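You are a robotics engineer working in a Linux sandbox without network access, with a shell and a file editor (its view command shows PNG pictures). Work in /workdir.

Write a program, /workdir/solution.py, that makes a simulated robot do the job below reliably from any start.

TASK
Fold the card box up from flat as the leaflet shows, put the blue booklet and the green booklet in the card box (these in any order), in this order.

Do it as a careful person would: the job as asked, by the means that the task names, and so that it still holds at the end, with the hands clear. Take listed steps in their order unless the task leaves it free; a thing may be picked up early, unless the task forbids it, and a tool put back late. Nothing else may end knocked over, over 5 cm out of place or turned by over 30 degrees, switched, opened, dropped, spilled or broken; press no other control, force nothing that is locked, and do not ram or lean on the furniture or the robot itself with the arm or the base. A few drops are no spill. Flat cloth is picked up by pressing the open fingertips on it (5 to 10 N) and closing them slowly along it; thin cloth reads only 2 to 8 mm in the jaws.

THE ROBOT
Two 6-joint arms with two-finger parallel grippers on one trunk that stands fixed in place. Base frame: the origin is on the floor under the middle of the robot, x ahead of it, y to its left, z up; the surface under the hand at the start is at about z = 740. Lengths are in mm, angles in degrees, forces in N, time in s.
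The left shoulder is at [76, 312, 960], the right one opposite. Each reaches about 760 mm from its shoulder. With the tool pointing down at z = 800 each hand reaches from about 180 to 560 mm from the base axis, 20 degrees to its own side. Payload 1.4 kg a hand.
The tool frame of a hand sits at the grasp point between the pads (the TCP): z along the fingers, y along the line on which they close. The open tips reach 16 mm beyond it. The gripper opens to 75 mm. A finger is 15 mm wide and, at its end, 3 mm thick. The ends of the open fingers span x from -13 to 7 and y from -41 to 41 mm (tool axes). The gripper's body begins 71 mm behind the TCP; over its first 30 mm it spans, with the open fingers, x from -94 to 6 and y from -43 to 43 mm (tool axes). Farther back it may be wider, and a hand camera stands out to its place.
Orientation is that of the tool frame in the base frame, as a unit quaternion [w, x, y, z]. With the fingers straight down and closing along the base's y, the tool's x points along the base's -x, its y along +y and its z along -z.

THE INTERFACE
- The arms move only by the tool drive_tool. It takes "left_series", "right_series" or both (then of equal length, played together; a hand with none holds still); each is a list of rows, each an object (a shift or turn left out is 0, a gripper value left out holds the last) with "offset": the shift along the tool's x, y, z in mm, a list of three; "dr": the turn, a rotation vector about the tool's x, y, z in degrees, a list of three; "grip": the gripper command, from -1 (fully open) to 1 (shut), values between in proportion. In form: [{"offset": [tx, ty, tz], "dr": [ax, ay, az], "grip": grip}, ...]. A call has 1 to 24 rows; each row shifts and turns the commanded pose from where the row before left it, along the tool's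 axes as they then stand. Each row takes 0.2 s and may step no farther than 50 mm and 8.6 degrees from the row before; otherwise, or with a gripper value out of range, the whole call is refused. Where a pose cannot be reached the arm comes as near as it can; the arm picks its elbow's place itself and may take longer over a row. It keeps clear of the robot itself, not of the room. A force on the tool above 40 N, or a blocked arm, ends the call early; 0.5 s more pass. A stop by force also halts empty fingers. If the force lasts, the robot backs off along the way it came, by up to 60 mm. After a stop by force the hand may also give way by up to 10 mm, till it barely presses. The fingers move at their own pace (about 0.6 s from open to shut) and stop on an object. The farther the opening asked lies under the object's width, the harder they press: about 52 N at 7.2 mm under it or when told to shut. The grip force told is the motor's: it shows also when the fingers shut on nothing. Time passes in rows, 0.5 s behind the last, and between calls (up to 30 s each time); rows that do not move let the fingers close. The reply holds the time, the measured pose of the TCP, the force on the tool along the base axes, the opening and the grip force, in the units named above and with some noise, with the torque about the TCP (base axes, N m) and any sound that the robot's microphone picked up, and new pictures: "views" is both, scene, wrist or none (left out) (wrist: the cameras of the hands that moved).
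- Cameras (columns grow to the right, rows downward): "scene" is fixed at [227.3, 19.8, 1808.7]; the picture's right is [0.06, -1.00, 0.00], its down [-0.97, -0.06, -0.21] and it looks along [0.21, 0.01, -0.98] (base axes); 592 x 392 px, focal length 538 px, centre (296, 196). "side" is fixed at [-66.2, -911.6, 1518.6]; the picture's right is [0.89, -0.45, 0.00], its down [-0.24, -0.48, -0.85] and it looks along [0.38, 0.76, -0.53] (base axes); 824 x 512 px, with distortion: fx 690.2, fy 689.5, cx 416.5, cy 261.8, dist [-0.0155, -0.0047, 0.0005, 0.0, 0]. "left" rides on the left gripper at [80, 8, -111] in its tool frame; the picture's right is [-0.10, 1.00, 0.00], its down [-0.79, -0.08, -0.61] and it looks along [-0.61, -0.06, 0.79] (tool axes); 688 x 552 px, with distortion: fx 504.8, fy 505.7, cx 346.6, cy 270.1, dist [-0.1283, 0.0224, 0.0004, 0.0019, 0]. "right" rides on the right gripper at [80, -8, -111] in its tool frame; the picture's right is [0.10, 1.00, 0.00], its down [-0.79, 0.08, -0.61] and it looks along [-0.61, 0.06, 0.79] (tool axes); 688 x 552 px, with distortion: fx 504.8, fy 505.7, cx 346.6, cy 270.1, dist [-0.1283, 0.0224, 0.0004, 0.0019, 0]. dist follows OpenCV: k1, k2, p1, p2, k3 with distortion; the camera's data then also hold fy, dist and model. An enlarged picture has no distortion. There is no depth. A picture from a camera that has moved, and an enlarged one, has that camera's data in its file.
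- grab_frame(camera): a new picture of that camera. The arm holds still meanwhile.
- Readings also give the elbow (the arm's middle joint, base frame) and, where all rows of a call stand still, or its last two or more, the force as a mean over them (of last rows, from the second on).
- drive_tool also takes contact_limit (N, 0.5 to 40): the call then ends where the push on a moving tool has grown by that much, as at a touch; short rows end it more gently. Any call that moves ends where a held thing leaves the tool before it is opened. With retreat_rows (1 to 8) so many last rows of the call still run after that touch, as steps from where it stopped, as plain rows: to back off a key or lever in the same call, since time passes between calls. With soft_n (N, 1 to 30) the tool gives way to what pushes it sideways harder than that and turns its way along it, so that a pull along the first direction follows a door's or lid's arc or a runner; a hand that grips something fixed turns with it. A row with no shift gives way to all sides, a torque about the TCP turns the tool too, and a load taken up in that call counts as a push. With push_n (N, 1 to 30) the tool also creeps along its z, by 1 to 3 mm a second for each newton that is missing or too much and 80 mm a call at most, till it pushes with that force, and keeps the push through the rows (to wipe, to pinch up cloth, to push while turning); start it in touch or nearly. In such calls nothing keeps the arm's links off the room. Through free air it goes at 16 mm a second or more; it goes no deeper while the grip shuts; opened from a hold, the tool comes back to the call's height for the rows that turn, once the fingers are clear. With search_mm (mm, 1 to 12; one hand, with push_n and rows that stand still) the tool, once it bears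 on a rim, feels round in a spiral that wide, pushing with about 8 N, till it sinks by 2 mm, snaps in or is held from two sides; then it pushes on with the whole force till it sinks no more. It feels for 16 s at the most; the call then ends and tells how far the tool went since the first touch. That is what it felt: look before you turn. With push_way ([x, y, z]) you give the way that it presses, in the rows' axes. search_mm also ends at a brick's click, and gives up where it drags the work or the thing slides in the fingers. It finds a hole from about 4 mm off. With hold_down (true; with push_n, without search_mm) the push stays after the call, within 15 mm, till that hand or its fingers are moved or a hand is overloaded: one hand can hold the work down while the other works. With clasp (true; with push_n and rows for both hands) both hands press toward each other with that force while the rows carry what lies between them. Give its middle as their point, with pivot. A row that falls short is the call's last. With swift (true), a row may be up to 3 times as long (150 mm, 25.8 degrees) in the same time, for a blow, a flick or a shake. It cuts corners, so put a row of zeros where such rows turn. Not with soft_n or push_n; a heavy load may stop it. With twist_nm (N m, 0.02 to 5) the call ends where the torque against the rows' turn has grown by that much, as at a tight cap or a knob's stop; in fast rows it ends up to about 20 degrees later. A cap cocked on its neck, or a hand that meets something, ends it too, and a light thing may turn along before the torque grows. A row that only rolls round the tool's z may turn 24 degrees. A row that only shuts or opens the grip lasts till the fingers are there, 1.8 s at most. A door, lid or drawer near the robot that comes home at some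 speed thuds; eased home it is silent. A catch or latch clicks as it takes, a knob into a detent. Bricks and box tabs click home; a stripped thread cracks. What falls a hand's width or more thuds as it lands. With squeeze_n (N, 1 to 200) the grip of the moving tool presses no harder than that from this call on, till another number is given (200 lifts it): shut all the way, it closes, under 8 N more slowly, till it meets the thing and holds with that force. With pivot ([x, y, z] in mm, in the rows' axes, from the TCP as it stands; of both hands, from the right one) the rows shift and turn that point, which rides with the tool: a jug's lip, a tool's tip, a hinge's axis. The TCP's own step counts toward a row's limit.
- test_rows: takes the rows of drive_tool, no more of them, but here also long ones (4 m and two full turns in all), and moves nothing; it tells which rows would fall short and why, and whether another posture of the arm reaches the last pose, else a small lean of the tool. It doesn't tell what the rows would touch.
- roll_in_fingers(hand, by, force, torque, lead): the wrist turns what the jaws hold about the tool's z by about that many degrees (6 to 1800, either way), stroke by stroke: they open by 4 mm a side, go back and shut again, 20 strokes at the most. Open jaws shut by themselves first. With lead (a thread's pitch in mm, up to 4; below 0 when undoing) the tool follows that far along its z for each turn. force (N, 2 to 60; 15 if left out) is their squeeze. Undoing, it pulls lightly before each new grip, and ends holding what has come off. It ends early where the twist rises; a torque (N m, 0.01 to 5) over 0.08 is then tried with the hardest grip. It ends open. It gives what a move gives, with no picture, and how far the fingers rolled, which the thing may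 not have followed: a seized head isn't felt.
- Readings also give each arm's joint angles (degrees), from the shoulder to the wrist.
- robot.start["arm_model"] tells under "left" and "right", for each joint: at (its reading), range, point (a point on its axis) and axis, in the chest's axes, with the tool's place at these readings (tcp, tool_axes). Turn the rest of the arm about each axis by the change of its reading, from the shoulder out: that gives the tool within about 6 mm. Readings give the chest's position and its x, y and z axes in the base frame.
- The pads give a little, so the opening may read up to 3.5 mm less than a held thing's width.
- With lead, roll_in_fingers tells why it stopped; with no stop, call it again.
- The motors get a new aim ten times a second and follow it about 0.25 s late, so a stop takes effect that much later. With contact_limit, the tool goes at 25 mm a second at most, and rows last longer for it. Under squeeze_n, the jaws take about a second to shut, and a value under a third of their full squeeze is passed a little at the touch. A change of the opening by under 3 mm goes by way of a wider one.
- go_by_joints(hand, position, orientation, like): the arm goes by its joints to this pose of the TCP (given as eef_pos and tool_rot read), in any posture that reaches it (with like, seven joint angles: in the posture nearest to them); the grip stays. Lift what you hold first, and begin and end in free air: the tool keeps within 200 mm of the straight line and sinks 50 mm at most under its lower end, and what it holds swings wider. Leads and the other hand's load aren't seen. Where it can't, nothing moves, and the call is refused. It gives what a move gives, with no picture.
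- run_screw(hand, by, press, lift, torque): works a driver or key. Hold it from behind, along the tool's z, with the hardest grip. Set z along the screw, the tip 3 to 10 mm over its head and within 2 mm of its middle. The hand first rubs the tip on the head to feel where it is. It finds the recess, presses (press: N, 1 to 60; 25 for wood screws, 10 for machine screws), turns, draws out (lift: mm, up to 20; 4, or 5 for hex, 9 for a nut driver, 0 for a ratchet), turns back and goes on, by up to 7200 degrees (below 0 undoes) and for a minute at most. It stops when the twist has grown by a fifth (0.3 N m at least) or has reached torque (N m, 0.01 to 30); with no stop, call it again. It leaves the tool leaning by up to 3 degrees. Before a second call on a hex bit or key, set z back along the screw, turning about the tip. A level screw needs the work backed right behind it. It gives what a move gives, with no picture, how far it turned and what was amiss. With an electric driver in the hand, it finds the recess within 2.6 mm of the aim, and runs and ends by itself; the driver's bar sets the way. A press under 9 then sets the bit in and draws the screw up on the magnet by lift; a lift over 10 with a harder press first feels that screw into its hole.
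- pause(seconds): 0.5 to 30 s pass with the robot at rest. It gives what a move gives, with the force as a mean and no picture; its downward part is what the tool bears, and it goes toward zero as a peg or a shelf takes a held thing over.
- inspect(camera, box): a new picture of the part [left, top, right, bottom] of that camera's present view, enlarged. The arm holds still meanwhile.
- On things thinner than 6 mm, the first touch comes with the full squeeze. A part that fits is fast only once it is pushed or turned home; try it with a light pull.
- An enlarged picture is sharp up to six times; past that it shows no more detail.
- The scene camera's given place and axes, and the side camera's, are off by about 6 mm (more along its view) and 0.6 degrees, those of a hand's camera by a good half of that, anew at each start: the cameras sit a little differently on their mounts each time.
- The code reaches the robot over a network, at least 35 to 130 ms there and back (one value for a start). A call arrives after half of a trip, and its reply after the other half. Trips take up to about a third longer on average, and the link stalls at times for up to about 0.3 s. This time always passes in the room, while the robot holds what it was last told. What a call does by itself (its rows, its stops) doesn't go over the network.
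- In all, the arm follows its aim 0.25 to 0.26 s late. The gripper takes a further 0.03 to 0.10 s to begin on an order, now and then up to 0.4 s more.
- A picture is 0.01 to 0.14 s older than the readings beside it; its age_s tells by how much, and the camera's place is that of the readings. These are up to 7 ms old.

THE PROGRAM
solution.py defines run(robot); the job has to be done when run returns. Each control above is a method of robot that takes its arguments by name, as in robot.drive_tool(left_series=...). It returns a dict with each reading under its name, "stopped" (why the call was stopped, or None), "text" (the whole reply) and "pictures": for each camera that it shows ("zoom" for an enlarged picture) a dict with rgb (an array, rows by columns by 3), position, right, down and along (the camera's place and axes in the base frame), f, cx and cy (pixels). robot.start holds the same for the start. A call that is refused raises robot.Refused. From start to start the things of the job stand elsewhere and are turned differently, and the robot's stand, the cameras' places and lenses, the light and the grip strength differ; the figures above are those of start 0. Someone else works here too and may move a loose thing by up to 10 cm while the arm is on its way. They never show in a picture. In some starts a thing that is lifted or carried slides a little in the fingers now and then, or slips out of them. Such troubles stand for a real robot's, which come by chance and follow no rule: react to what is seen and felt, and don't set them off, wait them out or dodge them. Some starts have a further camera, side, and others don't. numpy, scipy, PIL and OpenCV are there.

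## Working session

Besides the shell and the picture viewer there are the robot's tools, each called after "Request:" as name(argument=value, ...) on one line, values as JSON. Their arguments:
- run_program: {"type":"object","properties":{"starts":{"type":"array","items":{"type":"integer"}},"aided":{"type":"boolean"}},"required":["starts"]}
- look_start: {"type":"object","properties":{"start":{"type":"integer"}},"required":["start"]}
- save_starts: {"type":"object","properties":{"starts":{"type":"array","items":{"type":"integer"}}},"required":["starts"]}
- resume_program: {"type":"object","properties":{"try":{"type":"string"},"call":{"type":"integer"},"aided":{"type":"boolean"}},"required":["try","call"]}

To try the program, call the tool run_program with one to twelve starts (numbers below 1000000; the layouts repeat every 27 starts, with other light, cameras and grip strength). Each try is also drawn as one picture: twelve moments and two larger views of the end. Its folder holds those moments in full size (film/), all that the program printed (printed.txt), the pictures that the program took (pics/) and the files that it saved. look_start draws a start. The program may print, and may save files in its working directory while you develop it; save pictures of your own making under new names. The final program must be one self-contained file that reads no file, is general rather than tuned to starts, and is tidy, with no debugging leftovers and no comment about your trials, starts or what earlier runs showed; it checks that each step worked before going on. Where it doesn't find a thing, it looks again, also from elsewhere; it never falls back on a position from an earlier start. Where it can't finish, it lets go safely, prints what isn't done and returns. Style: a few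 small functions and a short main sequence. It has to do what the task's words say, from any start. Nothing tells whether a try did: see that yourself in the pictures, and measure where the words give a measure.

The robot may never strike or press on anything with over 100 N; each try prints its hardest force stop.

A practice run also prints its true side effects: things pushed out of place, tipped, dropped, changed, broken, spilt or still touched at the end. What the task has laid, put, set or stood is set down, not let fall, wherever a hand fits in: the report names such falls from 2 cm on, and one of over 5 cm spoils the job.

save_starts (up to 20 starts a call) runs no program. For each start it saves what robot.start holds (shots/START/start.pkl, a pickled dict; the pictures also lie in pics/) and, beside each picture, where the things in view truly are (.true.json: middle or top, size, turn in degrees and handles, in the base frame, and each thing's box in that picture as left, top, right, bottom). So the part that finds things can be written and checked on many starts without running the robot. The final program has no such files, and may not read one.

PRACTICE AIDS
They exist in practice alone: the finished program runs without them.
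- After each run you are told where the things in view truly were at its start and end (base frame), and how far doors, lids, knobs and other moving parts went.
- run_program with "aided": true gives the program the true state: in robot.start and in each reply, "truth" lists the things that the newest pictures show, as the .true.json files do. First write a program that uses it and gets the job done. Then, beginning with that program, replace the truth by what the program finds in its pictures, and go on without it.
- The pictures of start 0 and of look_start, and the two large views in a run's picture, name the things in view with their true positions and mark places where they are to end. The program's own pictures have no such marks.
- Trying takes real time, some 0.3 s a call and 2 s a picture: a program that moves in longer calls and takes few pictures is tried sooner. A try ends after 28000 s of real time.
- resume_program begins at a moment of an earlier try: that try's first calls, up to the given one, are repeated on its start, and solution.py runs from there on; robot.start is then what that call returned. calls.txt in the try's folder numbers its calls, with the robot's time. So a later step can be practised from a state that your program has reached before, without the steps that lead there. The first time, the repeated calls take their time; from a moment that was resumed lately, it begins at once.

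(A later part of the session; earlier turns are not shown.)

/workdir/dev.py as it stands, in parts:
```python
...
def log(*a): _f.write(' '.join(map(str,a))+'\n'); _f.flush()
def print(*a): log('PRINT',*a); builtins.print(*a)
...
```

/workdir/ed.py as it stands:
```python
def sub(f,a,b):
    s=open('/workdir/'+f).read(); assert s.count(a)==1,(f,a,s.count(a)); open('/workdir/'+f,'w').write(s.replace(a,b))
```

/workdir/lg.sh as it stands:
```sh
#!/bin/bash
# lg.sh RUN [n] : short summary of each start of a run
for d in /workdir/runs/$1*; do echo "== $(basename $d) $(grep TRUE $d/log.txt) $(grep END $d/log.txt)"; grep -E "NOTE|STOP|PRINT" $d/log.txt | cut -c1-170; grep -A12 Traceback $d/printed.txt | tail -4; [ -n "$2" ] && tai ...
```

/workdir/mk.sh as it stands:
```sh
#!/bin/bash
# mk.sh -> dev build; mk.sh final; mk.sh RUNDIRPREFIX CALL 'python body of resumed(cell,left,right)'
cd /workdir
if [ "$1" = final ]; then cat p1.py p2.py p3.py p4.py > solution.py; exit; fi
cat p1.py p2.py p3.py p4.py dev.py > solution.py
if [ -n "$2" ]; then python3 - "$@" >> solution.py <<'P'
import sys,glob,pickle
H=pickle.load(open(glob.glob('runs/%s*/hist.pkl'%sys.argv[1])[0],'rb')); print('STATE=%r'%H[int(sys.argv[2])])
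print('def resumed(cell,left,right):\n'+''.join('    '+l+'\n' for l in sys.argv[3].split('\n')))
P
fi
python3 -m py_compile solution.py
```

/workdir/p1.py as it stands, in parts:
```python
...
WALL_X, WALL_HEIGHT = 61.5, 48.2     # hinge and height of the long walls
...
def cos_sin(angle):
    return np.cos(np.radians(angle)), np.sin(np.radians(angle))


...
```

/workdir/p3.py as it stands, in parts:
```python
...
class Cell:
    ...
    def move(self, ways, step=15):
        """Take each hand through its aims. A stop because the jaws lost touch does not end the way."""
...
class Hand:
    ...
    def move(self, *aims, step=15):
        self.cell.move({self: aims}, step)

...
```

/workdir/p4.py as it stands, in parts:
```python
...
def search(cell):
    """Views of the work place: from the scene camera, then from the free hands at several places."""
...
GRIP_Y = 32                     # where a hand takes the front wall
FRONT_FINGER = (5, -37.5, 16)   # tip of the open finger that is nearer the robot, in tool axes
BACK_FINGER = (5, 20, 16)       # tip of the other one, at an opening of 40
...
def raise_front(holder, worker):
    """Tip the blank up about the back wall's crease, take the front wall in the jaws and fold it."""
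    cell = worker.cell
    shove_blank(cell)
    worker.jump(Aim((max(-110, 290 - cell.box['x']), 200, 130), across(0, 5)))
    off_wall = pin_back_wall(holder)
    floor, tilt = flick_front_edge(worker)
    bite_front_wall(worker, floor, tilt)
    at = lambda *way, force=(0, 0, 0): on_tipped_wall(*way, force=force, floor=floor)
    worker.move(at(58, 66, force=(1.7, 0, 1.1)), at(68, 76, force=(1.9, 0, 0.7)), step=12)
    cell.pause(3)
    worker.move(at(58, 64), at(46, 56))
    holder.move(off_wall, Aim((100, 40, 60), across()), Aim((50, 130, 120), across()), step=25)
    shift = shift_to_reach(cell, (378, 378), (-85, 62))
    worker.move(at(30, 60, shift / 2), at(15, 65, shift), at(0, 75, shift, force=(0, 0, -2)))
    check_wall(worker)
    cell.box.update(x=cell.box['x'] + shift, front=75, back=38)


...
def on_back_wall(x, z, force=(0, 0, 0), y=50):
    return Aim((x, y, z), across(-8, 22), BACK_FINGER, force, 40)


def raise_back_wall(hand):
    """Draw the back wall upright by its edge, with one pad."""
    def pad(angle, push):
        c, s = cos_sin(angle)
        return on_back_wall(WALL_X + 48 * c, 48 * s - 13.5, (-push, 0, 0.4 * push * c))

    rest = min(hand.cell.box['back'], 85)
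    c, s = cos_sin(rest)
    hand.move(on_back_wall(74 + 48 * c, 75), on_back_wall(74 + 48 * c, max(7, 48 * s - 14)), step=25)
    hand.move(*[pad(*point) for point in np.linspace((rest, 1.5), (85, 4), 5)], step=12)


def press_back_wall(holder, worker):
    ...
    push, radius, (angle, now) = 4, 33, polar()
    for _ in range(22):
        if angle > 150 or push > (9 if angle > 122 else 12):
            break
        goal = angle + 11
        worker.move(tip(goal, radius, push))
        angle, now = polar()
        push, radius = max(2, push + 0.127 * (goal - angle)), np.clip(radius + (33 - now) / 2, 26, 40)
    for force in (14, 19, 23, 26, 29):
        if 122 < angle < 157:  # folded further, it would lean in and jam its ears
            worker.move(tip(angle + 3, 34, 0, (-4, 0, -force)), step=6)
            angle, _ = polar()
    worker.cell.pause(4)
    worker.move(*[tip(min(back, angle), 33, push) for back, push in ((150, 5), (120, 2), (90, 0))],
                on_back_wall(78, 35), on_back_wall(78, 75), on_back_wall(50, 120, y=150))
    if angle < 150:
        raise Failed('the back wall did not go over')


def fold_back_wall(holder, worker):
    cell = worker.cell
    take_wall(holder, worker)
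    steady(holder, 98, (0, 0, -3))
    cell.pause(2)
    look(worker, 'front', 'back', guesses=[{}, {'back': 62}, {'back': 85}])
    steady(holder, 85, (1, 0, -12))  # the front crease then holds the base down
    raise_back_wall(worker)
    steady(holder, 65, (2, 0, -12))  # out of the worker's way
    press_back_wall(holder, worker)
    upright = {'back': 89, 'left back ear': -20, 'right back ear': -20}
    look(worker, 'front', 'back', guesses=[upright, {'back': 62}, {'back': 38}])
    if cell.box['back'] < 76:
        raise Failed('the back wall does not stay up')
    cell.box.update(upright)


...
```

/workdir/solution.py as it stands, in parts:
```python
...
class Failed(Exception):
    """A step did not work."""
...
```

```bash
cd /workdir; python3 - <<'E'
from ed import sub
sub('p4.py','''    def pad(angle, push):
        c, s = cos_sin(angle)
        return on_back_wall(WALL_X + 48 * c, 48 * s - 13.5, (-push, 0, 0.4 * push * c))

    rest = min(hand.cell.box['back'], 85)
    c, s = cos_sin(rest)
    hand.move(on_back_wall(74 + 48 * c, 75), on_back_wall(74 + 48 * c, max(7, 48 * s - 14)), step=25)
    hand.move(*[pad(*point) for point in np.linspace((rest, 1.5), (85, 4), 5)], step=12)
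''','''    def pad(angle, depth, push):
        c, s = cos_sin(angle)
        return on_back_wall(WALL_X + 48 * c, 48 * s - depth, (-push, 0, 0.4 * push * c))

    rest = np.clip(hand.cell.box['back'], BACK_REST, 85)
    c, s = cos_sin(rest)
    hand.move(on_back_wall(74 + 48 * c, 75), on_back_wall(74 + 48 * c, 48 * s - 12), step=25)
    hand.move(*[pad(*point) for point in np.linspace((rest, 8, 1.5), (85, 13, 4.5), 5)], step=12)
''')
sub('p4.py',"front=75, back=38)","front=75, back=BACK_REST)")
sub('p4.py',"{'back': 62}, {'back': 38}])","{'back': 62}, {'back': BACK_REST}])")
sub('p4.py','''FRONT_FINGER = (5''','''BACK_REST = 37                  # the angle that the back wall keeps once the blank has been tipped up
FRONT_FINGER = (5''')
E
./mk.sh 071_start126 73 'steady(right, 85, (1, 0, -12))
raise_back_wall(left)
steady(right, 65, (2, 0, -12))
press_back_wall(right,left)'
```

```text
(no output)
```

Request:
resume_program(try="071_start126", call=73, aided=true)

```text
start 126: the program ran to its end; ended at 165 s after 19 calls; force stops 0; side effects: order box front is still touched; picture: runs/073_start126/film.png
truly, at the start (base frame, mm): card box middle [421.0, -13.0, 753.0], turned -90.0 degrees; blue booklet middle [460.0, 257.0, 763.0], turned -30.0 degrees; card box inside top [425.0, -13.0, 755.0], turned -90.0 degrees; green booklet middle [320.0, -280.0, 763.0], turned 20.0 degrees; card box right front ear middle [338.0, -130.0, 753.0], turned to 0.0 degrees (shut 90.0, open 0.0); card box left front ear middle [336.0, 104.0, 753.0], turned to 0.0 degrees (shut 90.0, open 0.0); card box left outer wall middle [421.0, 105.0, 753.0], turned to 0.0 degrees (shut 90.0, open 0.0); card box left wall top middle [421.0, 132.0, 753.0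], turned to 0.0 degrees (shut 90.0, open 0.0); card box right outer wall middle [422.0, -130.0, 753.0], turned to 0.0 degrees (shut 90.0, open 0.0); card box front wall middle [336.0, -13.0, 753.0], turned to 0.0 degrees (shut 90.0, open 0.0); card box right wall top middle [422.0, -157.0, 753.0], turned to 0.0 degrees (shut 90.0, open 0.0); card box left inner wall middle [420.0, 159.0, 753.0], turned to 0.0 degrees (shut 90.0, open 0.0); card box right inner wall middle [422.0, -184.0, 753.0], turned to 0.0 degrees (shut 90.0, open 0.0); blue work board middle [411.0, -13.0, 746.0], turned -90.0 degrees; card box left back ear middle [505.0, 105.0, 753.0], turned to 0.0 degrees (shut 90.0, open 0.0); card box right back ear middle [506.0, -129.0, 753.0], turned to 0.0 degrees (shut 90.0, open 0.0)
truly, at the end (base frame, mm): card box middle [391.0, -13.0, 754.0], turned -88.0 degrees; blue booklet middle [460.0, 257.0, 763.0], turned -30.0 degrees; card box inside top [395.0, -12.0, 755.0], turned -88.0 degrees; green booklet middle [320.0, -280.0, 763.0], turned 20.0 degrees; card box front wall middle [319.0, -16.0, 775.0], turned to 65.1 degrees (shut 90.0, open 0.0); card box right front ear middle [325.0, -132.0, 774.0], turned to 0.0 degrees (shut 90.0, open 0.0); blue work board middle [411.0, -13.0, 746.0], turned -90.0 degrees; card box right outer wall middle [396.0, -130.0, 754.0], turned to 0.2 degrees (shut 90.0, open 0.0); card box left back ear middle [452.0, 107.0, 776.0], turned to -8.1 degrees (shut 90.0, open 0.0); card box left wall top middle [385.0, 132.0, 754.0], turned to -0.0 degrees (shut 90.0, open 0.0); card box right wall top middle [397.0, -157.0, 754.0], turned to -0.0 degrees (shut 90.0, open 0.0); card box left inner wall middle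 [383.0, 159.0, 754.0], turned to -0.0 degrees (shut 90.0, open 0.0); card box back wall middle [454.0, -10.0, 778.0], turned to 86.2 degrees (shut 90.0, open 0.0); card box left outer wall middle [386.0, 105.0, 754.0], turned to 0.1 degrees (shut 90.0, open 0.0); card box left front ear middle [315.0, 101.0, 774.0], turned to 0.0 degrees (shut 90.0, open 0.0); card box right inner wall middle [398.0, -184.0, 754.0], turned to -0.0 degrees (shut 90.0, open 0.0)
truly, parts that move: card box right front ear turns from 90 (shut) to 0 (open) degrees: 0 at the start, 0 to 0 on the way, 0 at the end; card box left front ear turns from 90 (shut) to 0 (open) degrees: 0 at the start, 0 to 0 on the way, 0 at the end; card box left outer wall turns from 90 (shut) to 0 (open) degrees: 0 at the start, 0 to 0.4 on the way, 0.1 at the end; card box left wall top turns from 90 (shut) to 0 (open) degrees: 0 at the start, 0 to 0 on the way, -0 at the end; card box right outer wall turns from 90 (shut) to 0 (open) degrees: 0 at the start, 0 to 0.8 on the way, 0.2 at the end; card box front wall turns from 90 (shut) to 0 (open) degrees: 0 at the start, 0 to 93.1 on the way, 65.1 at the end; card box right wall top turns from 90 (shut) to 0 (open) degrees: 0 at the start, 0 to 0 on the way, -0 at the end; card box left inner wall turns from 90 (shut) to 0 (open) degrees: 0 at the start, 0 to 0 on the way, -0 at the end
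```

```bash
cd /workdir; cut -c1-130 $(ls -d runs/073* | tail -1)/log.txt | sed 's/box\[.*\]//; s/op4[01].[0-9]//'
```

```text
74 steady:5 r [-65 28 24] e [-1 3 -6] op2.1 fw85 bw36 
75 raise_bac:8 l [113 49 20] e [1 -1 3] op39.7  
76 raise_bac:9 l [63 53 35] e [-2 3 0]  bw79 
77 steady:5 r [-74 30 22] e [-3 2 0] op2.1 fw66 
78 press_bac:17 l [60 54 33] e [5 4 -1]  bw82 
79 press_bac:17 l [58 54 32] e [4 4 -2]  bw85 
80 press_bac:17 l [52 54 32] e [1 4 -2]  bw96 
81 press_bac:17 l [47 55 31] e [3 5 -1]  bw105 
82 press_bac:17 l [39 55 28] e [-1 5 -2]  bw121 
83 press_bac:17 l [39 53 22] e [5 3 -1]  bw128 
84 press_bac:17 l [38 53 19] e [7 3 -2]  bw134 
85 press_bac:17 l [38 53 18] e [11 3 0]   
86 press_bac:17 l [37 53 18] e [12 3 0]  bw135 rbe-1 
87 press_bac:22 l [37 54 16] e [4 4 -3]  bw138 lbe-4 rbe-4 
88 press_bac:22 l [34 55 13] e [3 5 -4]  bw140 lbe-8 rbe-8 
89 press_bac:22 l [33 56 11] e [3 6 -2]  bw143 lbe-12 rbe-12 
92 press_bac:25 l [50 150 119] e [0 0 -1] op39.9 fw65 bw86 lbe-8 rbe-22 
END 92 fw65 rfe0 row0 rwt0 lfe0 liw0 lwt0 low0 riw0 lbe-8 rbe-22 [69 270 9] [-71 -267 9]
```

```bash
cd /workdir; ./mk.sh; mkdir -p old/v74; cp p?.py old/v74/
```

```text
(no output)
```

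Request:
run_program(starts=[128,129,130,131,134], aided=true)

```text
start 128: the program ran to its end; ended at 396 s after 248 calls; force stops 0; side effects: none; picture: runs/074_start128/film.png
truly, at the start (base frame, mm): card box middle [412.0, -15.0, 753.0], turned -90.0 degrees; blue booklet middle [372.0, 312.0, 763.0], turned 129.0 degrees; card box inside top [416.0, -15.0, 755.0], turned -90.0 degrees; green booklet middle [468.0, -320.0, 763.0], turned 126.0 degrees; card box left front ear middle [329.0, 102.0, 753.0], turned to 0.0 degrees (shut 90.0, open 0.0); card box left outer wall middle [413.0, 102.0, 753.0], turned to 0.0 degrees (shut 90.0, open 0.0); card box left wall top middle [413.0, 130.0, 753.0], turned to 0.0 degrees (shut 90.0, open 0.0); card box left inner wall middle [414.0, 157.0, 753.0], turned to 0.0 degrees (shut 90.0, open 0.0); card box front wall middle [327.0, -15.0, 753.0], turned to 0.0 degrees (shut 90.0, open 0.0); blue work board middle [402.0, -15.0, 746.0], turned -90.0 degrees; card box left back ear middle [498.0, 101.0, 753.0], turned to 0.0 degrees (shut 90.0, open 0.0); card box back wall middle [498.0, -16.0, 753.0], turned to 0.0 degrees (shut 90.0, open 0.0); card box right front ear middle [327.0, -131.0, 753.0], turned to 0.0 degrees (shut 90.0, open 0.0); card box right outer wall middle [412.0, -133.0, 753.0], turned to 0.0 degrees (shut 90.0, open 0.0); card box right wall top middle [411.0, -160.0, 753.0], turned to 0.0 degrees (shut 90.0, open 0.0); card box right back ear middle [496.0, -132.0, 753.0], turned to 0.0 degrees (shut 90.0, open 0.0)
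truly, at the end (base frame, mm): card box middle [411.0, -16.0, 753.0], turned -90.0 degrees; blue booklet middle [415.0, 19.0, 766.0], turned 91.0 degrees; card box inside top [415.0, -16.0, 755.0], turned -90.0 degrees; green booklet middle [415.0, -54.0, 766.0], turned 90.0 degrees; blue paste cloth middle [582.0, -620.0, 767.0], its own corners [[643.0, -620.0, 755.0], [602.0, -696.0, 746.0], [651.0, -654.0, 746.0], [542.0, -529.0, 741.0]], 20% lying open; card box right wall top middle [411.0, -106.0, 802.0], turned to 80.4 degrees (shut 90.0, open 0.0); card box right outer wall middle [411.0, -110.0, 778.0], turned to 89.5 degrees (shut 90.0, open 0.0); card box left wall top middle [410.0, 74.0, 802.0], turned to 80.9 degrees (shut 90.0, open 0.0); card box left front ear middle [375.0, 74.0, 777.0], turned to 89.5 degrees (shut 90.0, open 0.0)
truly, parts that move: card box left front ear turns from 90 (shut) to 0 (open) degrees: 0 at the start, 0 to 158.3 on the way, 89.5 at the end; card box left outer wall turns from 90 (shut) to 0 (open) degrees: 0 at the start, -0.2 to 90.6 on the way, 89.4 at the end; card box left wall top turns from 90 (shut) to 0 (open) degrees: 0 at the start, 0 to 99.1 on the way, 80.9 at the end; card box left inner wall turns from 90 (shut) to 0 (open) degrees: 0 at the start, 0 to 109.8 on the way, 98.1 at the end; card box front wall turns from 90 (shut) to 0 (open) degrees: 0 at the start, 0 to 93.6 on the way, 89.1 at the end; card box left back ear turns from 90 (shut) to 0 (open) degrees: 0 at the start, -25.9 to 157.8 on the way, 89.5 at the end; card box back wall turns from 90 (shut) to 0 (open) degrees: 0 at the start, 0 to 147.8 on the way, 86.5 at the end; card box right front ear turns from 90 (shut) to 0 (open) degrees: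 0 at the start, 0 to 158.6 on the way, 89.5 at the end

start 129: the program ran to its end; ended at 387 s after 249 calls; force stops 0; side effects: none; picture: runs/074_start129/film.png
truly, at the start (base frame, mm): card box middle [412.0, 60.0, 753.0], turned -90.0 degrees; blue booklet middle [487.0, 386.0, 763.0], turned 174.0 degrees; card box inside top [416.0, 60.0, 755.0], turned -90.0 degrees; green booklet middle [308.0, -229.0, 763.0], turned 145.0 degrees; card box left front ear middle [328.0, 177.0, 753.0], turned to 0.0 degrees (shut 90.0, open 0.0); card box left outer wall middle [412.0, 177.0, 753.0], turned to 0.0 degrees (shut 90.0, open 0.0); card box left wall top middle [412.0, 205.0, 753.0], turned to 0.0 degrees (shut 90.0, open 0.0); card box left inner wall middle [412.0, 232.0, 753.0], turned to 0.0 degrees (shut 90.0, open 0.0); card box right front ear middle [328.0, -57.0, 753.0], turned to 0.0 degrees (shut 90.0, open 0.0); card box front wall middle [327.0, 60.0, 753.0], turned to 0.0 degrees (shut 90.0, open 0.0); card box left back ear middle [497.0, 177.0, 753.0], turned to 0.0 degrees (shut 90.0, open 0.0); blue work board middle [402.0, 60.0, 746.0], turned -90.0 degrees; card box right outer wall middle [412.0, -58.0, 753.0], turned to 0.0 degrees (shut 90.0, open 0.0); card box right wall top middle [412.0, -85.0, 753.0], turned to 0.0 degrees (shut 90.0, open 0.0); card box right inner wall middle [412.0, -112.0, 753.0], turned to 0.0 degrees (shut 90.0, open 0.0); card box back wall middle [498.0, 60.0, 753.0], turned to 0.0 degrees (shut 90.0, open 0.0)
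truly, at the end (base frame, mm): card box middle [400.0, 57.0, 753.0], turned -89.0 degrees; blue booklet middle [400.0, 96.0, 766.0], turned 91.0 degrees; card box inside top [404.0, 57.0, 755.0], turned -89.0 degrees; green booklet middle [403.0, 23.0, 766.0], turned 91.0 degrees; blue paste cloth middle [582.0, -570.0, 767.0], its own corners [[644.0, -570.0, 755.0], [602.0, -646.0, 746.0], [651.0, -604.0, 746.0], [542.0, -479.0, 741.0]], 20% lying open; card box left wall top middle [398.0, 147.0, 802.0], turned to 81.4 degrees (shut 90.0, open 0.0); card box left front ear middle [363.0, 146.0, 776.0], turned to 89.5 degrees (shut 90.0, open 0.0); card box left outer wall middle [398.0, 151.0, 778.0], turned to 89.5 degrees (shut 90.0, open 0.0); card box left inner wall middle [398.0, 144.0, 779.0], turned to 97.6 degrees (shut 90.0, open 0.0); card box left back ear middle [433.0, 148.0, 777.0], turned to 89.5 degrees (shut 90.0, open 0.0)
truly, parts that move: card box left front ear turns from 90 (shut) to 0 (open) degrees: 0 at the start, 0 to 158.7 on the way, 89.5 at the end; card box left outer wall turns from 90 (shut) to 0 (open) degrees: 0 at the start, 0 to 90.6 on the way, 89.5 at the end; card box left wall top turns from 90 (shut) to 0 (open) degrees: 0 at the start, 0 to 99.1 on the way, 81.4 at the end; card box left inner wall turns from 90 (shut) to 0 (open) degrees: 0 at the start, 0 to 109.4 on the way, 97.6 at the end; card box right front ear turns from 90 (shut) to 0 (open) degrees: 0 at the start, 0 to 158.1 on the way, 89.5 at the end; card box front wall turns from 90 (shut) to 0 (open) degrees: 0 at the start, 0 to 94 on the way, 89.6 at the end; card box left back ear turns from 90 (shut) to 0 (open) degrees: 0 at the start, -39 to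 157.6 on the way, 89.5 at the end; card box right outer wall turns from 90 (shut) to 0 (open) degrees: 0 at the start, 0 to 90.6 on the way, 89.4 at the end

start 130: the program ran to its end; ended at 405 s after 251 calls; force stops 0; side effects: none; picture: runs/074_start130/film.png
truly, at the start (base frame, mm): card box middle [412.0, 23.0, 753.0], turned -90.0 degrees; blue booklet middle [470.0, 339.0, 763.0], turned -42.0 degrees; card box inside top [416.0, 23.0, 755.0], turned -90.0 degrees; green booklet middle [458.0, -266.0, 763.0], turned 7.0 degrees; card box right front ear middle [328.0, -94.0, 753.0], turned to 0.0 degrees (shut 90.0, open 0.0); card box left front ear middle [328.0, 140.0, 753.0], turned to 0.0 degrees (shut 90.0, open 0.0); card box right outer wall middle [412.0, -95.0, 753.0], turned to 0.0 degrees (shut 90.0, open 0.0); card box right wall top middle [412.0, -122.0, 753.0], turned to 0.0 degrees (shut 90.0, open 0.0); card box right inner wall middle [412.0, -149.0, 753.0], turned to 0.0 degrees (shut 90.0, open 0.0); card box left outer wall middle [412.0, 140.0, 753.0], turned to 0.0 degrees (shut 90.0, open 0.0); card box front wall middle [326.0, 23.0, 753.0], turned to 0.0 degrees (shut 90.0, open 0.0); card box left wall top middle [412.0, 168.0, 753.0], turned to 0.0 degrees (shut 90.0, open 0.0); card box left inner wall middle [412.0, 195.0, 753.0], turned to 0.0 degrees (shut 90.0, open 0.0); blue work board middle [402.0, 23.0, 746.0], turned -90.0 degrees; card box right back ear middle [496.0, -94.0, 753.0], turned to 0.0 degrees (shut 90.0, open 0.0); card box left back ear middle [496.0, 140.0, 753.0], turned to 0.0 degrees (shut 90.0, open 0.0)
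truly, at the end (base frame, mm): card box middle [364.0, 24.0, 753.0], turned -88.0 degrees; blue booklet middle [367.0, 60.0, 766.0], turned -88.0 degrees; card box inside top [368.0, 24.0, 755.0], turned -88.0 degrees; green booklet middle [367.0, -12.0, 766.0], turned 91.0 degrees; blue paste cloth middle [582.0, -620.0, 767.0], its own corners [[643.0, -620.0, 755.0], [602.0, -696.0, 746.0], [651.0, -654.0, 746.0], [542.0, -529.0, 741.0]], 20% lying open; card box left wall top middle [362.0, 114.0, 802.0], turned to 80.8 degrees (shut 90.0, open 0.0); card box left front ear middle [327.0, 113.0, 776.0], turned to 89.5 degrees (shut 90.0, open 0.0); card box left outer wall middle [362.0, 117.0, 778.0], turned to 89.5 degrees (shut 90.0, open 0.0); card box left inner wall middle [362.0, 110.0, 779.0], turned to 98.3 degrees (shut 90.0, open 0.0); card box left back ear middle [396.0, 115.0, 776.0], turned to 89.5 degrees (shut 90.0, open 0.0); card box right wall top middle [367.0, -66.0, 802.0], turned to 81.2 degrees (shut 90.0, open 0.0)
truly, parts that move: card box right front ear turns from 90 (shut) to 0 (open) degrees: 0 at the start, 0 to 158.6 on the way, 89.5 at the end; card box left front ear turns from 90 (shut) to 0 (open) degrees: 0 at the start, 0 to 158.3 on the way, 89.5 at the end; card box right outer wall turns from 90 (shut) to 0 (open) degrees: 0 at the start, 0 to 90.6 on the way, 89.5 at the end; card box right wall top turns from 90 (shut) to 0 (open) degrees: 0 at the start, 0 to 100 on the way, 81.2 at the end; card box right inner wall turns from 90 (shut) to 0 (open) degrees: 0 at the start, 0 to 110.2 on the way, 97.9 at the end; card box left outer wall turns from 90 (shut) to 0 (open) degrees: 0 at the start, 0 to 90.6 on the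 way, 89.5 at the end; card box front wall turns from 90 (shut) to 0 (open) degrees: 0 at the start, 0 to 94.5 on the way, 89.8 at the end; card box left wall top turns from 90 (shut) to 0 (open) degrees: 0 at the start, 0 to 99.8 on the way, 80.8 at the end

start 131: the program ran to its end; ended at 393 s after 249 calls; force stops 0; side effects: none; picture: runs/074_start131/film.png
truly, at the start (base frame, mm): card box middle [418.0, 30.0, 753.0], turned -90.0 degrees; blue booklet middle [427.0, 406.0, 758.0], turned 125.0 degrees; card box inside top [422.0, 30.0, 755.0], turned -90.0 degrees; green booklet middle [494.0, -270.0, 763.0], turned -39.0 degrees; card box left front ear middle [333.0, 146.0, 753.0], turned to 0.0 degrees (shut 90.0, open 0.0); card box left outer wall middle [417.0, 147.0, 753.0], turned to 0.0 degrees (shut 90.0, open 0.0); card box left wall top middle [417.0, 175.0, 753.0], turned to 0.0 degrees (shut 90.0, open 0.0); card box front wall middle [333.0, 29.0, 753.0], turned to 0.0 degrees (shut 90.0, open 0.0); card box left inner wall middle [417.0, 201.0, 753.0], turned to 0.0 degrees (shut 90.0, open 0.0); blue work board middle [408.0, 30.0, 746.0], turned -90.0 degrees; card box left back ear middle [502.0, 147.0, 753.0], turned to 0.0 degrees (shut 90.0, open 0.0); card box back wall middle [504.0, 30.0, 753.0], turned to 0.0 degrees (shut 90.0, open 0.0); card box right front ear middle [335.0, -88.0, 753.0], turned to 0.0 degrees (shut 90.0, open 0.0); card box right outer wall middle [419.0, -88.0, 753.0], turned to 0.0 degrees (shut 90.0, open 0.0); card box right inner wall middle [420.0, -142.0, 753.0], turned to 0.0 degrees (shut 90.0, open 0.0); card box right wall top middle [419.0, -115.0, 753.0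], turned to 0.0 degrees (shut 90.0, open 0.0)
truly, at the end (base frame, mm): card box middle [388.0, 25.0, 753.0], turned -89.0 degrees; blue booklet middle [392.0, 61.0, 766.0], turned 90.0 degrees; card box inside top [392.0, 25.0, 755.0], turned -89.0 degrees; green booklet middle [390.0, -11.0, 766.0], turned -89.0 degrees; blue paste cloth middle [582.0, -620.0, 767.0], its own corners [[644.0, -620.0, 755.0], [602.0, -696.0, 746.0], [651.0, -654.0, 746.0], [542.0, -529.0, 741.0]], 20% lying open; card box left wall top middle [386.0, 115.0, 802.0], turned to 81.4 degrees (shut 90.0, open 0.0); card box left outer wall middle [386.0, 118.0, 778.0], turned to 89.5 degrees (shut 90.0, open 0.0); card box left inner wall middle [387.0, 111.0, 779.0], turned to 97.6 degrees (shut 90.0, open 0.0); card box left back ear middle [421.0, 115.0, 776.0], turned to 89.5 degrees (shut 90.0, open 0.0)
truly, parts that move: card box left front ear turns from 90 (shut) to 0 (open) degrees: 0 at the start, 0 to 157.4 on the way, 89.5 at the end; card box left outer wall turns from 90 (shut) to 0 (open) degrees: 0 at the start, 0 to 90.6 on the way, 89.5 at the end; card box left wall top turns from 90 (shut) to 0 (open) degrees: 0 at the start, 0 to 99.3 on the way, 81.4 at the end; card box front wall turns from 90 (shut) to 0 (open) degrees: 0 at the start, 0 to 92.9 on the way, 89.8 at the end; card box left inner wall turns from 90 (shut) to 0 (open) degrees: 0 at the start, 0 to 109.8 on the way, 97.6 at the end; card box left back ear turns from 90 (shut) to 0 (open) degrees: 0 at the start, -38 to 153 on the way, 89.5 at the end; card box back wall turns from 90 (shut) to 0 (open) degrees: 0 at the start, 0 to 151.6 on the way, 89.7 at the end; card box right front ear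 turns from 90 (shut) to 0 (open) degrees: 0 at the start, 0 to 158.8 on the way, 89.5 at the end

start 134: the program ran to its end; ended at 416 s after 260 calls; force stops 0; side effects: none; picture: runs/074_start134/film.png
truly, at the start (base frame, mm): card box middle [473.0, 29.0, 753.0], turned -90.0 degrees; blue booklet middle [389.0, 368.0, 763.0], turned -86.0 degrees; card box inside top [477.0, 29.0, 755.0], turned -90.0 degrees; green booklet middle [399.0, -282.0, 763.0], turned 118.0 degrees; card box left front ear middle [388.0, 145.0, 753.0], turned to 0.0 degrees (shut 90.0, open 0.0); card box left inner wall middle [472.0, 201.0, 753.0], turned to 0.0 degrees (shut 90.0, open 0.0); card box left wall top middle [472.0, 174.0, 753.0], turned to 0.0 degrees (shut 90.0, open 0.0); card box left outer wall middle [472.0, 146.0, 753.0], turned to 0.0 degrees (shut 90.0, open 0.0); card box front wall middle [387.0, 29.0, 753.0], turned to 0.0 degrees (shut 90.0, open 0.0); card box right front ear middle [389.0, -88.0, 753.0], turned to 0.0 degrees (shut 90.0, open 0.0); blue work board middle [463.0, 29.0, 746.0], turned -90.0 degrees; card box left back ear middle [556.0, 146.0, 753.0], turned to 0.0 degrees (shut 90.0, open 0.0); card box right outer wall middle [473.0, -89.0, 753.0], turned to 0.0 degrees (shut 90.0, open 0.0); card box right wall top middle [473.0, -116.0, 753.0], turned to 0.0 degrees (shut 90.0, open 0.0); card box right inner wall middle [473.0, -143.0, 753.0], turned to 0.0 degrees (shut 90.0, open 0.0); card box back wall middle [558.0, 29.0, 753.0], turned to 0.0 degrees (shut 90.0, open 0.0)
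truly, at the end (base frame, mm): card box middle [394.0, 24.0, 753.0], turned -89.0 degrees; blue booklet middle [398.0, 62.0, 766.0], turned -89.0 degrees; card box inside top [398.0, 24.0, 755.0], turned -89.0 degrees; green booklet middle [401.0, -12.0, 766.0], turned 91.0 degrees; card box left wall top middle [392.0, 114.0, 802.0], turned to 79.9 degrees (shut 90.0, open 0.0); card box left front ear middle [357.0, 113.0, 777.0], turned to 89.5 degrees (shut 90.0, open 0.0); card box left outer wall middle [392.0, 118.0, 778.0], turned to 89.5 degrees (shut 90.0, open 0.0); card box left inner wall middle [392.0, 111.0, 779.0], turned to 99.1 degrees (shut 90.0, open 0.0); blue paste cloth middle [632.0, -620.0, 767.0], its own corners [[693.0, -620.0, 755.0], [652.0, -696.0, 746.0], [701.0, -654.0, 746.0], [592.0, -529.0, 741.0]], 20% lying open; card box left back ear middle [427.0, 115.0, 776.0], turned to 89.5 degrees (shut 90.0, open 0.0)
truly, parts that move: card box left front ear turns from 90 (shut) to 0 (open) degrees: 0 at the start, 0 to 156.8 on the way, 89.5 at the end; card box left inner wall turns from 90 (shut) to 0 (open) degrees: 0 at the start, 0 to 111.1 on the way, 99.1 at the end; card box left wall top turns from 90 (shut) to 0 (open) degrees: 0 at the start, 0 to 99.8 on the way, 79.9 at the end; card box left outer wall turns from 90 (shut) to 0 (open) degrees: 0 at the start, 0 to 90.6 on the way, 89.5 at the end; card box front wall turns from 90 (shut) to 0 (open) degrees: 0 at the start, 0 to 94.9 on the way, 89.5 at the end; card box right front ear turns from 90 (shut) to 0 (open) degrees: 0 at the start, 0 to 158.1 on the way, 89.5 at the end; card box left back ear turns from 90 (shut) to 0 (open) degrees: 0 at the start, -68.3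 to 156.7 on the way, 89.5 at the end; card box right outer wall turns from 90 (shut) to 0 (open) degrees: 0 at the start, 0 to 90.6 on the way, 89.5 at the end
```

```bash
cd /workdir; ./lg.sh 074 | grep -v STOP | cut -c1-130; for d in runs/074*; do echo $(basename $d) $(grep "raise_bac:9" $d/log.txt | head -1 | cut -d' ' -f4-10,12- | sed 's/box\[.*\]//') '|' $(grep -c "press_bac:17" $d/log.txt) $(grep -c "press_bac:22" $d/log.txt) $(grep -E "FIT.*back" $d/log.txt | tail -1 | grep -oP 'back \S+'); done
```

```text
== 074_start128 TRUE [412 -15 753] END 248  [4 35 13] [4 -38 13]
   NOTE 135 heard: click, click
   NOTE 184 stopped in row 3 (right hand): the held thing left the tool; the commanded pose is now the measured one
   NOTE 192 heard: click, click
== 074_start129 TRUE [412 60 753] END 249  [0 39 13] [3 -34 13]
   NOTE 137 heard: click, click
   NOTE 193 heard: click, click
== 074_start130 TRUE [412 23 753] END 251  [3 36 13] [3 -36 13]
   NOTE 139 heard: click, click
   NOTE 195 heard: click, click
== 074_start131 TRUE [418 30 753] END 249  [4 36 13] [2 -36 13]
   NOTE 137 heard: click, click
   NOTE 193 heard: click, click
== 074_start134 TRUE [473 29 753] END 260  [4 38 13] [7 -36 13]
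   NOTE 148 heard: click, click
   NOTE 204 heard: click, click
074_start128 [63 54 34] e [-3 4 -1] bw80 | 9 2 back 87.6/86.9
074_start129 [63 55 36] e [-2 5 1] fw87 bw80 t2 | 9 3 back 90.1/89.3
074_start130 [65 54 34] e [-1 4 -1] bw81 | 9 4 back 94.3/93.3
074_start131 [65 51 34] e [-1 1 -1] bw81 | 9 3 back 89.5/89.1
074_start134 [65 54 35] e [-1 4 0] bw80 | 9 4 back 93.8/93.1
```

```bash
cd /workdir; python3 - <<'E'
import glob,re,numpy as np
for d in sorted(glob.glob('runs/06[678]*')+glob.glob('runs/074*')):
    o=[];bw=None;rest=None
    for l in open(d+'/log.txt'):
        m=re.search(r'\bbw(\d+)',l); 
        if m: bw=int(m.group(1))
        if re.search('wipe_back:32|press_bac:22',l):
            x,y,z=map(float,re.search(r'\[(.*?)\]',l).group(1).split()); o.append('%d,%d:%d'%(x,z,bw))
        m=re.search(r'FIT.*back (\S+)/(\S+)',l)
        if m and o and rest is None: rest=m.group(2)
    print(d[5:],' '.join(o),'->',rest)
E
```

```text
066_start17 35,17:139 32,15:142 30,13:145 -> 87.8
066_start5 40,20:140 38,17:143 36,15:145 35,14:148 32,9:150 -> 94.2
066_start7 37,17:139 34,14:142 33,12:144 -> 87.4
066_start8 33,17:141 30,14:144 -> 87.0
067_start0 38,20:139 35,18:142 34,16:145 32,14:147 30,10:148 -> 92.3
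067_start3 34,17:138 31,14:141 30,13:144 -> 86.9
067_start4 38,16:138 35,13:140 33,11:143 -> 86.0
067_start8 33,17:139 31,14:142 28,11:145 -> 87.6
068_start10 39,17:138 36,15:140 35,13:143 34,12:145 -> 87.6
068_start11 33,17:138 30,14:141 30,14:143 28,10:145 -> 87.6
068_start12 30,16:138 27,13:141 -> 84.2
068_start14 30,14:138 27,12:141 -> 84.2
068_start9 35,16:136 32,14:139 31,11:141 -> 84.6
074_start128 30,17:141 28,14:144 -> 86.9
074_start129 31,19:142 28,16:144 26,14:147 -> 89.3
074_start130 33,20:141 30,17:144 29,16:147 27,11:148 -> 93.3
074_start131 32,20:141 29,17:144 27,15:146 -> 89.1
074_start134 33,20:141 30,17:144 29,16:147 27,12:149 -> 93.1
```

```bash
cd /workdir; python3 - <<'E'
from ed import sub
sub('p4.py',"for force in (14, 19, 23, 26, 29):","for force in (14, 19, 23):")
sub('p4.py',"""    if angle < 150:
        raise Failed('the back wall did not go over')""","""    if angle < 143:
        raise Failed('the back wall did not go over')""")
E
./mk.sh final; awk 'length>120{print FILENAME": "FNR": "length}' solution.py; python3 -m py_compile solution.py; sed -n '/^def raise_front/,/^def fold_ear(/p' solution.py; mkdir -p old/v75; cp p?.py old/v75/
```

```text
def raise_front(holder, worker):
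    """Tip the blank up about the back wall's crease, take the front wall in the jaws and fold it."""
    cell = worker.cell
    shove_blank(cell)
    worker.jump(Aim((max(-110, 290 - cell.box['x']), 200, 130), across(0, 5)))
    off_wall = pin_back_wall(holder)
    floor, tilt = flick_front_edge(worker)
    bite_front_wall(worker, floor, tilt)
    at = lambda *way, force=(0, 0, 0): on_tipped_wall(*way, force=force, floor=floor)
    worker.move(at(58, 66, force=(1.7, 0, 1.1)), at(68, 76, force=(1.9, 0, 0.7)), step=12)
    cell.pause(3)
    worker.move(at(58, 64), at(46, 56))
    holder.move(off_wall, Aim((100, 40, 60), across()), Aim((50, 130, 120), across()), step=25)
    shift = shift_to_reach(cell, (378, 378), (-85, 62))
    worker.move(at(30, 60, shift / 2), at(15, 65, shift), at(0, 75, shift, force=(0, 0, -2)))
    check_wall(worker)
    cell.box.update(x=cell.box['x'] + shift, front=75, back=BACK_REST)


def steady(holder, angle, force):
    """Hold the front wall at this angle and press the box on the board with it."""
    _, y, z = holder.where()
    reach = np.clip((z - MID) / cos_sin(holder.cell.box['front'])[1], 14, 32)
    holder.put_down = [on_wall(y, angle, reach)]
    holder.move(on_wall(y, angle, reach, force=force))
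    holder.cell.box['front'] = angle
    check_wall(holder)


def take_wall(holder, worker):
    """Have the holder take the front wall, unless it has it, and the worker let go."""
    if worker.put_down:
        withdraw(worker)
    if not holder.put_down:
        look(holder, 'front', guesses=[{}, {'front': 56}, {'front': 85}])
        angle = holder.cell.box['front']
        holder.move(on_wall(GRIP_Y, angle, 80, opening=40), on_wall(GRIP_Y, angle), step=20)
        holder.jaws(25, 12, 0, 0)
        steady(holder, max(angle, 85), (0, 0, -3))


def on_back_wall(x, z, force=(0, 0, 0), y=50):
    return Aim((x, y, z), across(-8, 22), BACK_FINGER, force, 40)


def raise_back_wall(hand):
    """Draw the back wall upright by its edge, with one pad."""
    def pad(angle, depth, push):
        c, s = cos_sin(angle)
        return on_back_wall(WALL_X + 48 * c, 48 * s - depth, (-push, 0, 0.4 * push * c))

    rest = np.clip(hand.cell.box['back'], BACK_REST, 85)
    c, s = cos_sin(rest)
    hand.move(on_back_wall(74 + 48 * c, 75), on_back_wall(74 + 48 * c, 48 * s - 12), step=25)
    hand.move(*[pad(*point) for point in np.linspace((rest, 8, 1.5), (85, 13, 4.5), 5)], step=12)


def press_back_wall(holder, worker):
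    """Push the raised back wall over onto the base and press it there, so that it springs back to upright."""
    hinge = WALL_X - holder.where()[0]  # from the holder, which goes along when the box is pushed

    def tip(angle, radius, push, force=None):
        c, s = cos_sin(angle)
        return on_back_wall(holder.where()[0] + hinge + radius * c, MID + radius * s, force or (-push * s, 0, push * c))

    def polar():
        x, _, z = worker.where(BACK_FINGER) - (holder.where()[0] + hinge, 0, MID)
        return np.degrees(np.arctan2(z, x)) % 360, np.hypot(x, z)

    push, radius, (angle, now) = 4, 33, polar()
    for _ in range(22):
        if angle > 150 or push > (9 if angle > 122 else 12):
            break
        goal = angle + 11
        worker.move(tip(goal, radius, push))
        angle, now = polar()
        push, radius = max(2, push + 0.127 * (goal - angle)), np.clip(radius + (33 - now) / 2, 26, 40)
    for force in (14, 19, 23):
        if 122 < angle < 157:  # folded further, it would lean in and jam its ears
            worker.move(tip(angle + 3, 34, 0, (-4, 0, -force)), step=6)
            angle, _ = polar()
    worker.cell.pause(4)
    worker.move(*[tip(min(back, angle), 33, push) for back, push in ((150, 5), (120, 2), (90, 0))],
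                on_back_wall(78, 35), on_back_wall(78, 75), on_back_wall(50, 120, y=150))
    if angle < 143:
        raise Failed('the back wall did not go over')


def fold_back_wall(holder, worker):
    cell = worker.cell
    take_wall(holder, worker)
    steady(holder, 98, (0, 0, -3))
    cell.pause(2)
    look(worker, 'front', 'back', guesses=[{}, {'back': 62}, {'back': 85}])
    steady(holder, 85, (1, 0, -12))  # the front crease then holds the base down
    raise_back_wall(worker)
    steady(holder, 65, (2, 0, -12))  # out of the worker's way
    press_back_wall(holder, worker)
    upright = {'back': 89, 'left back ear': -20, 'right back ear': -20}
    look(worker, 'front', 'back', guesses=[upright, {'back': 62}, {'back': BACK_REST}])
    if cell.box['back'] < 76:
        raise Failed('the back wall does not stay up')
    cell.box.update(upright)


# ---------------------------------------------------------------------------------------- the ends

def fold_ear(hand, wall, rest):
```

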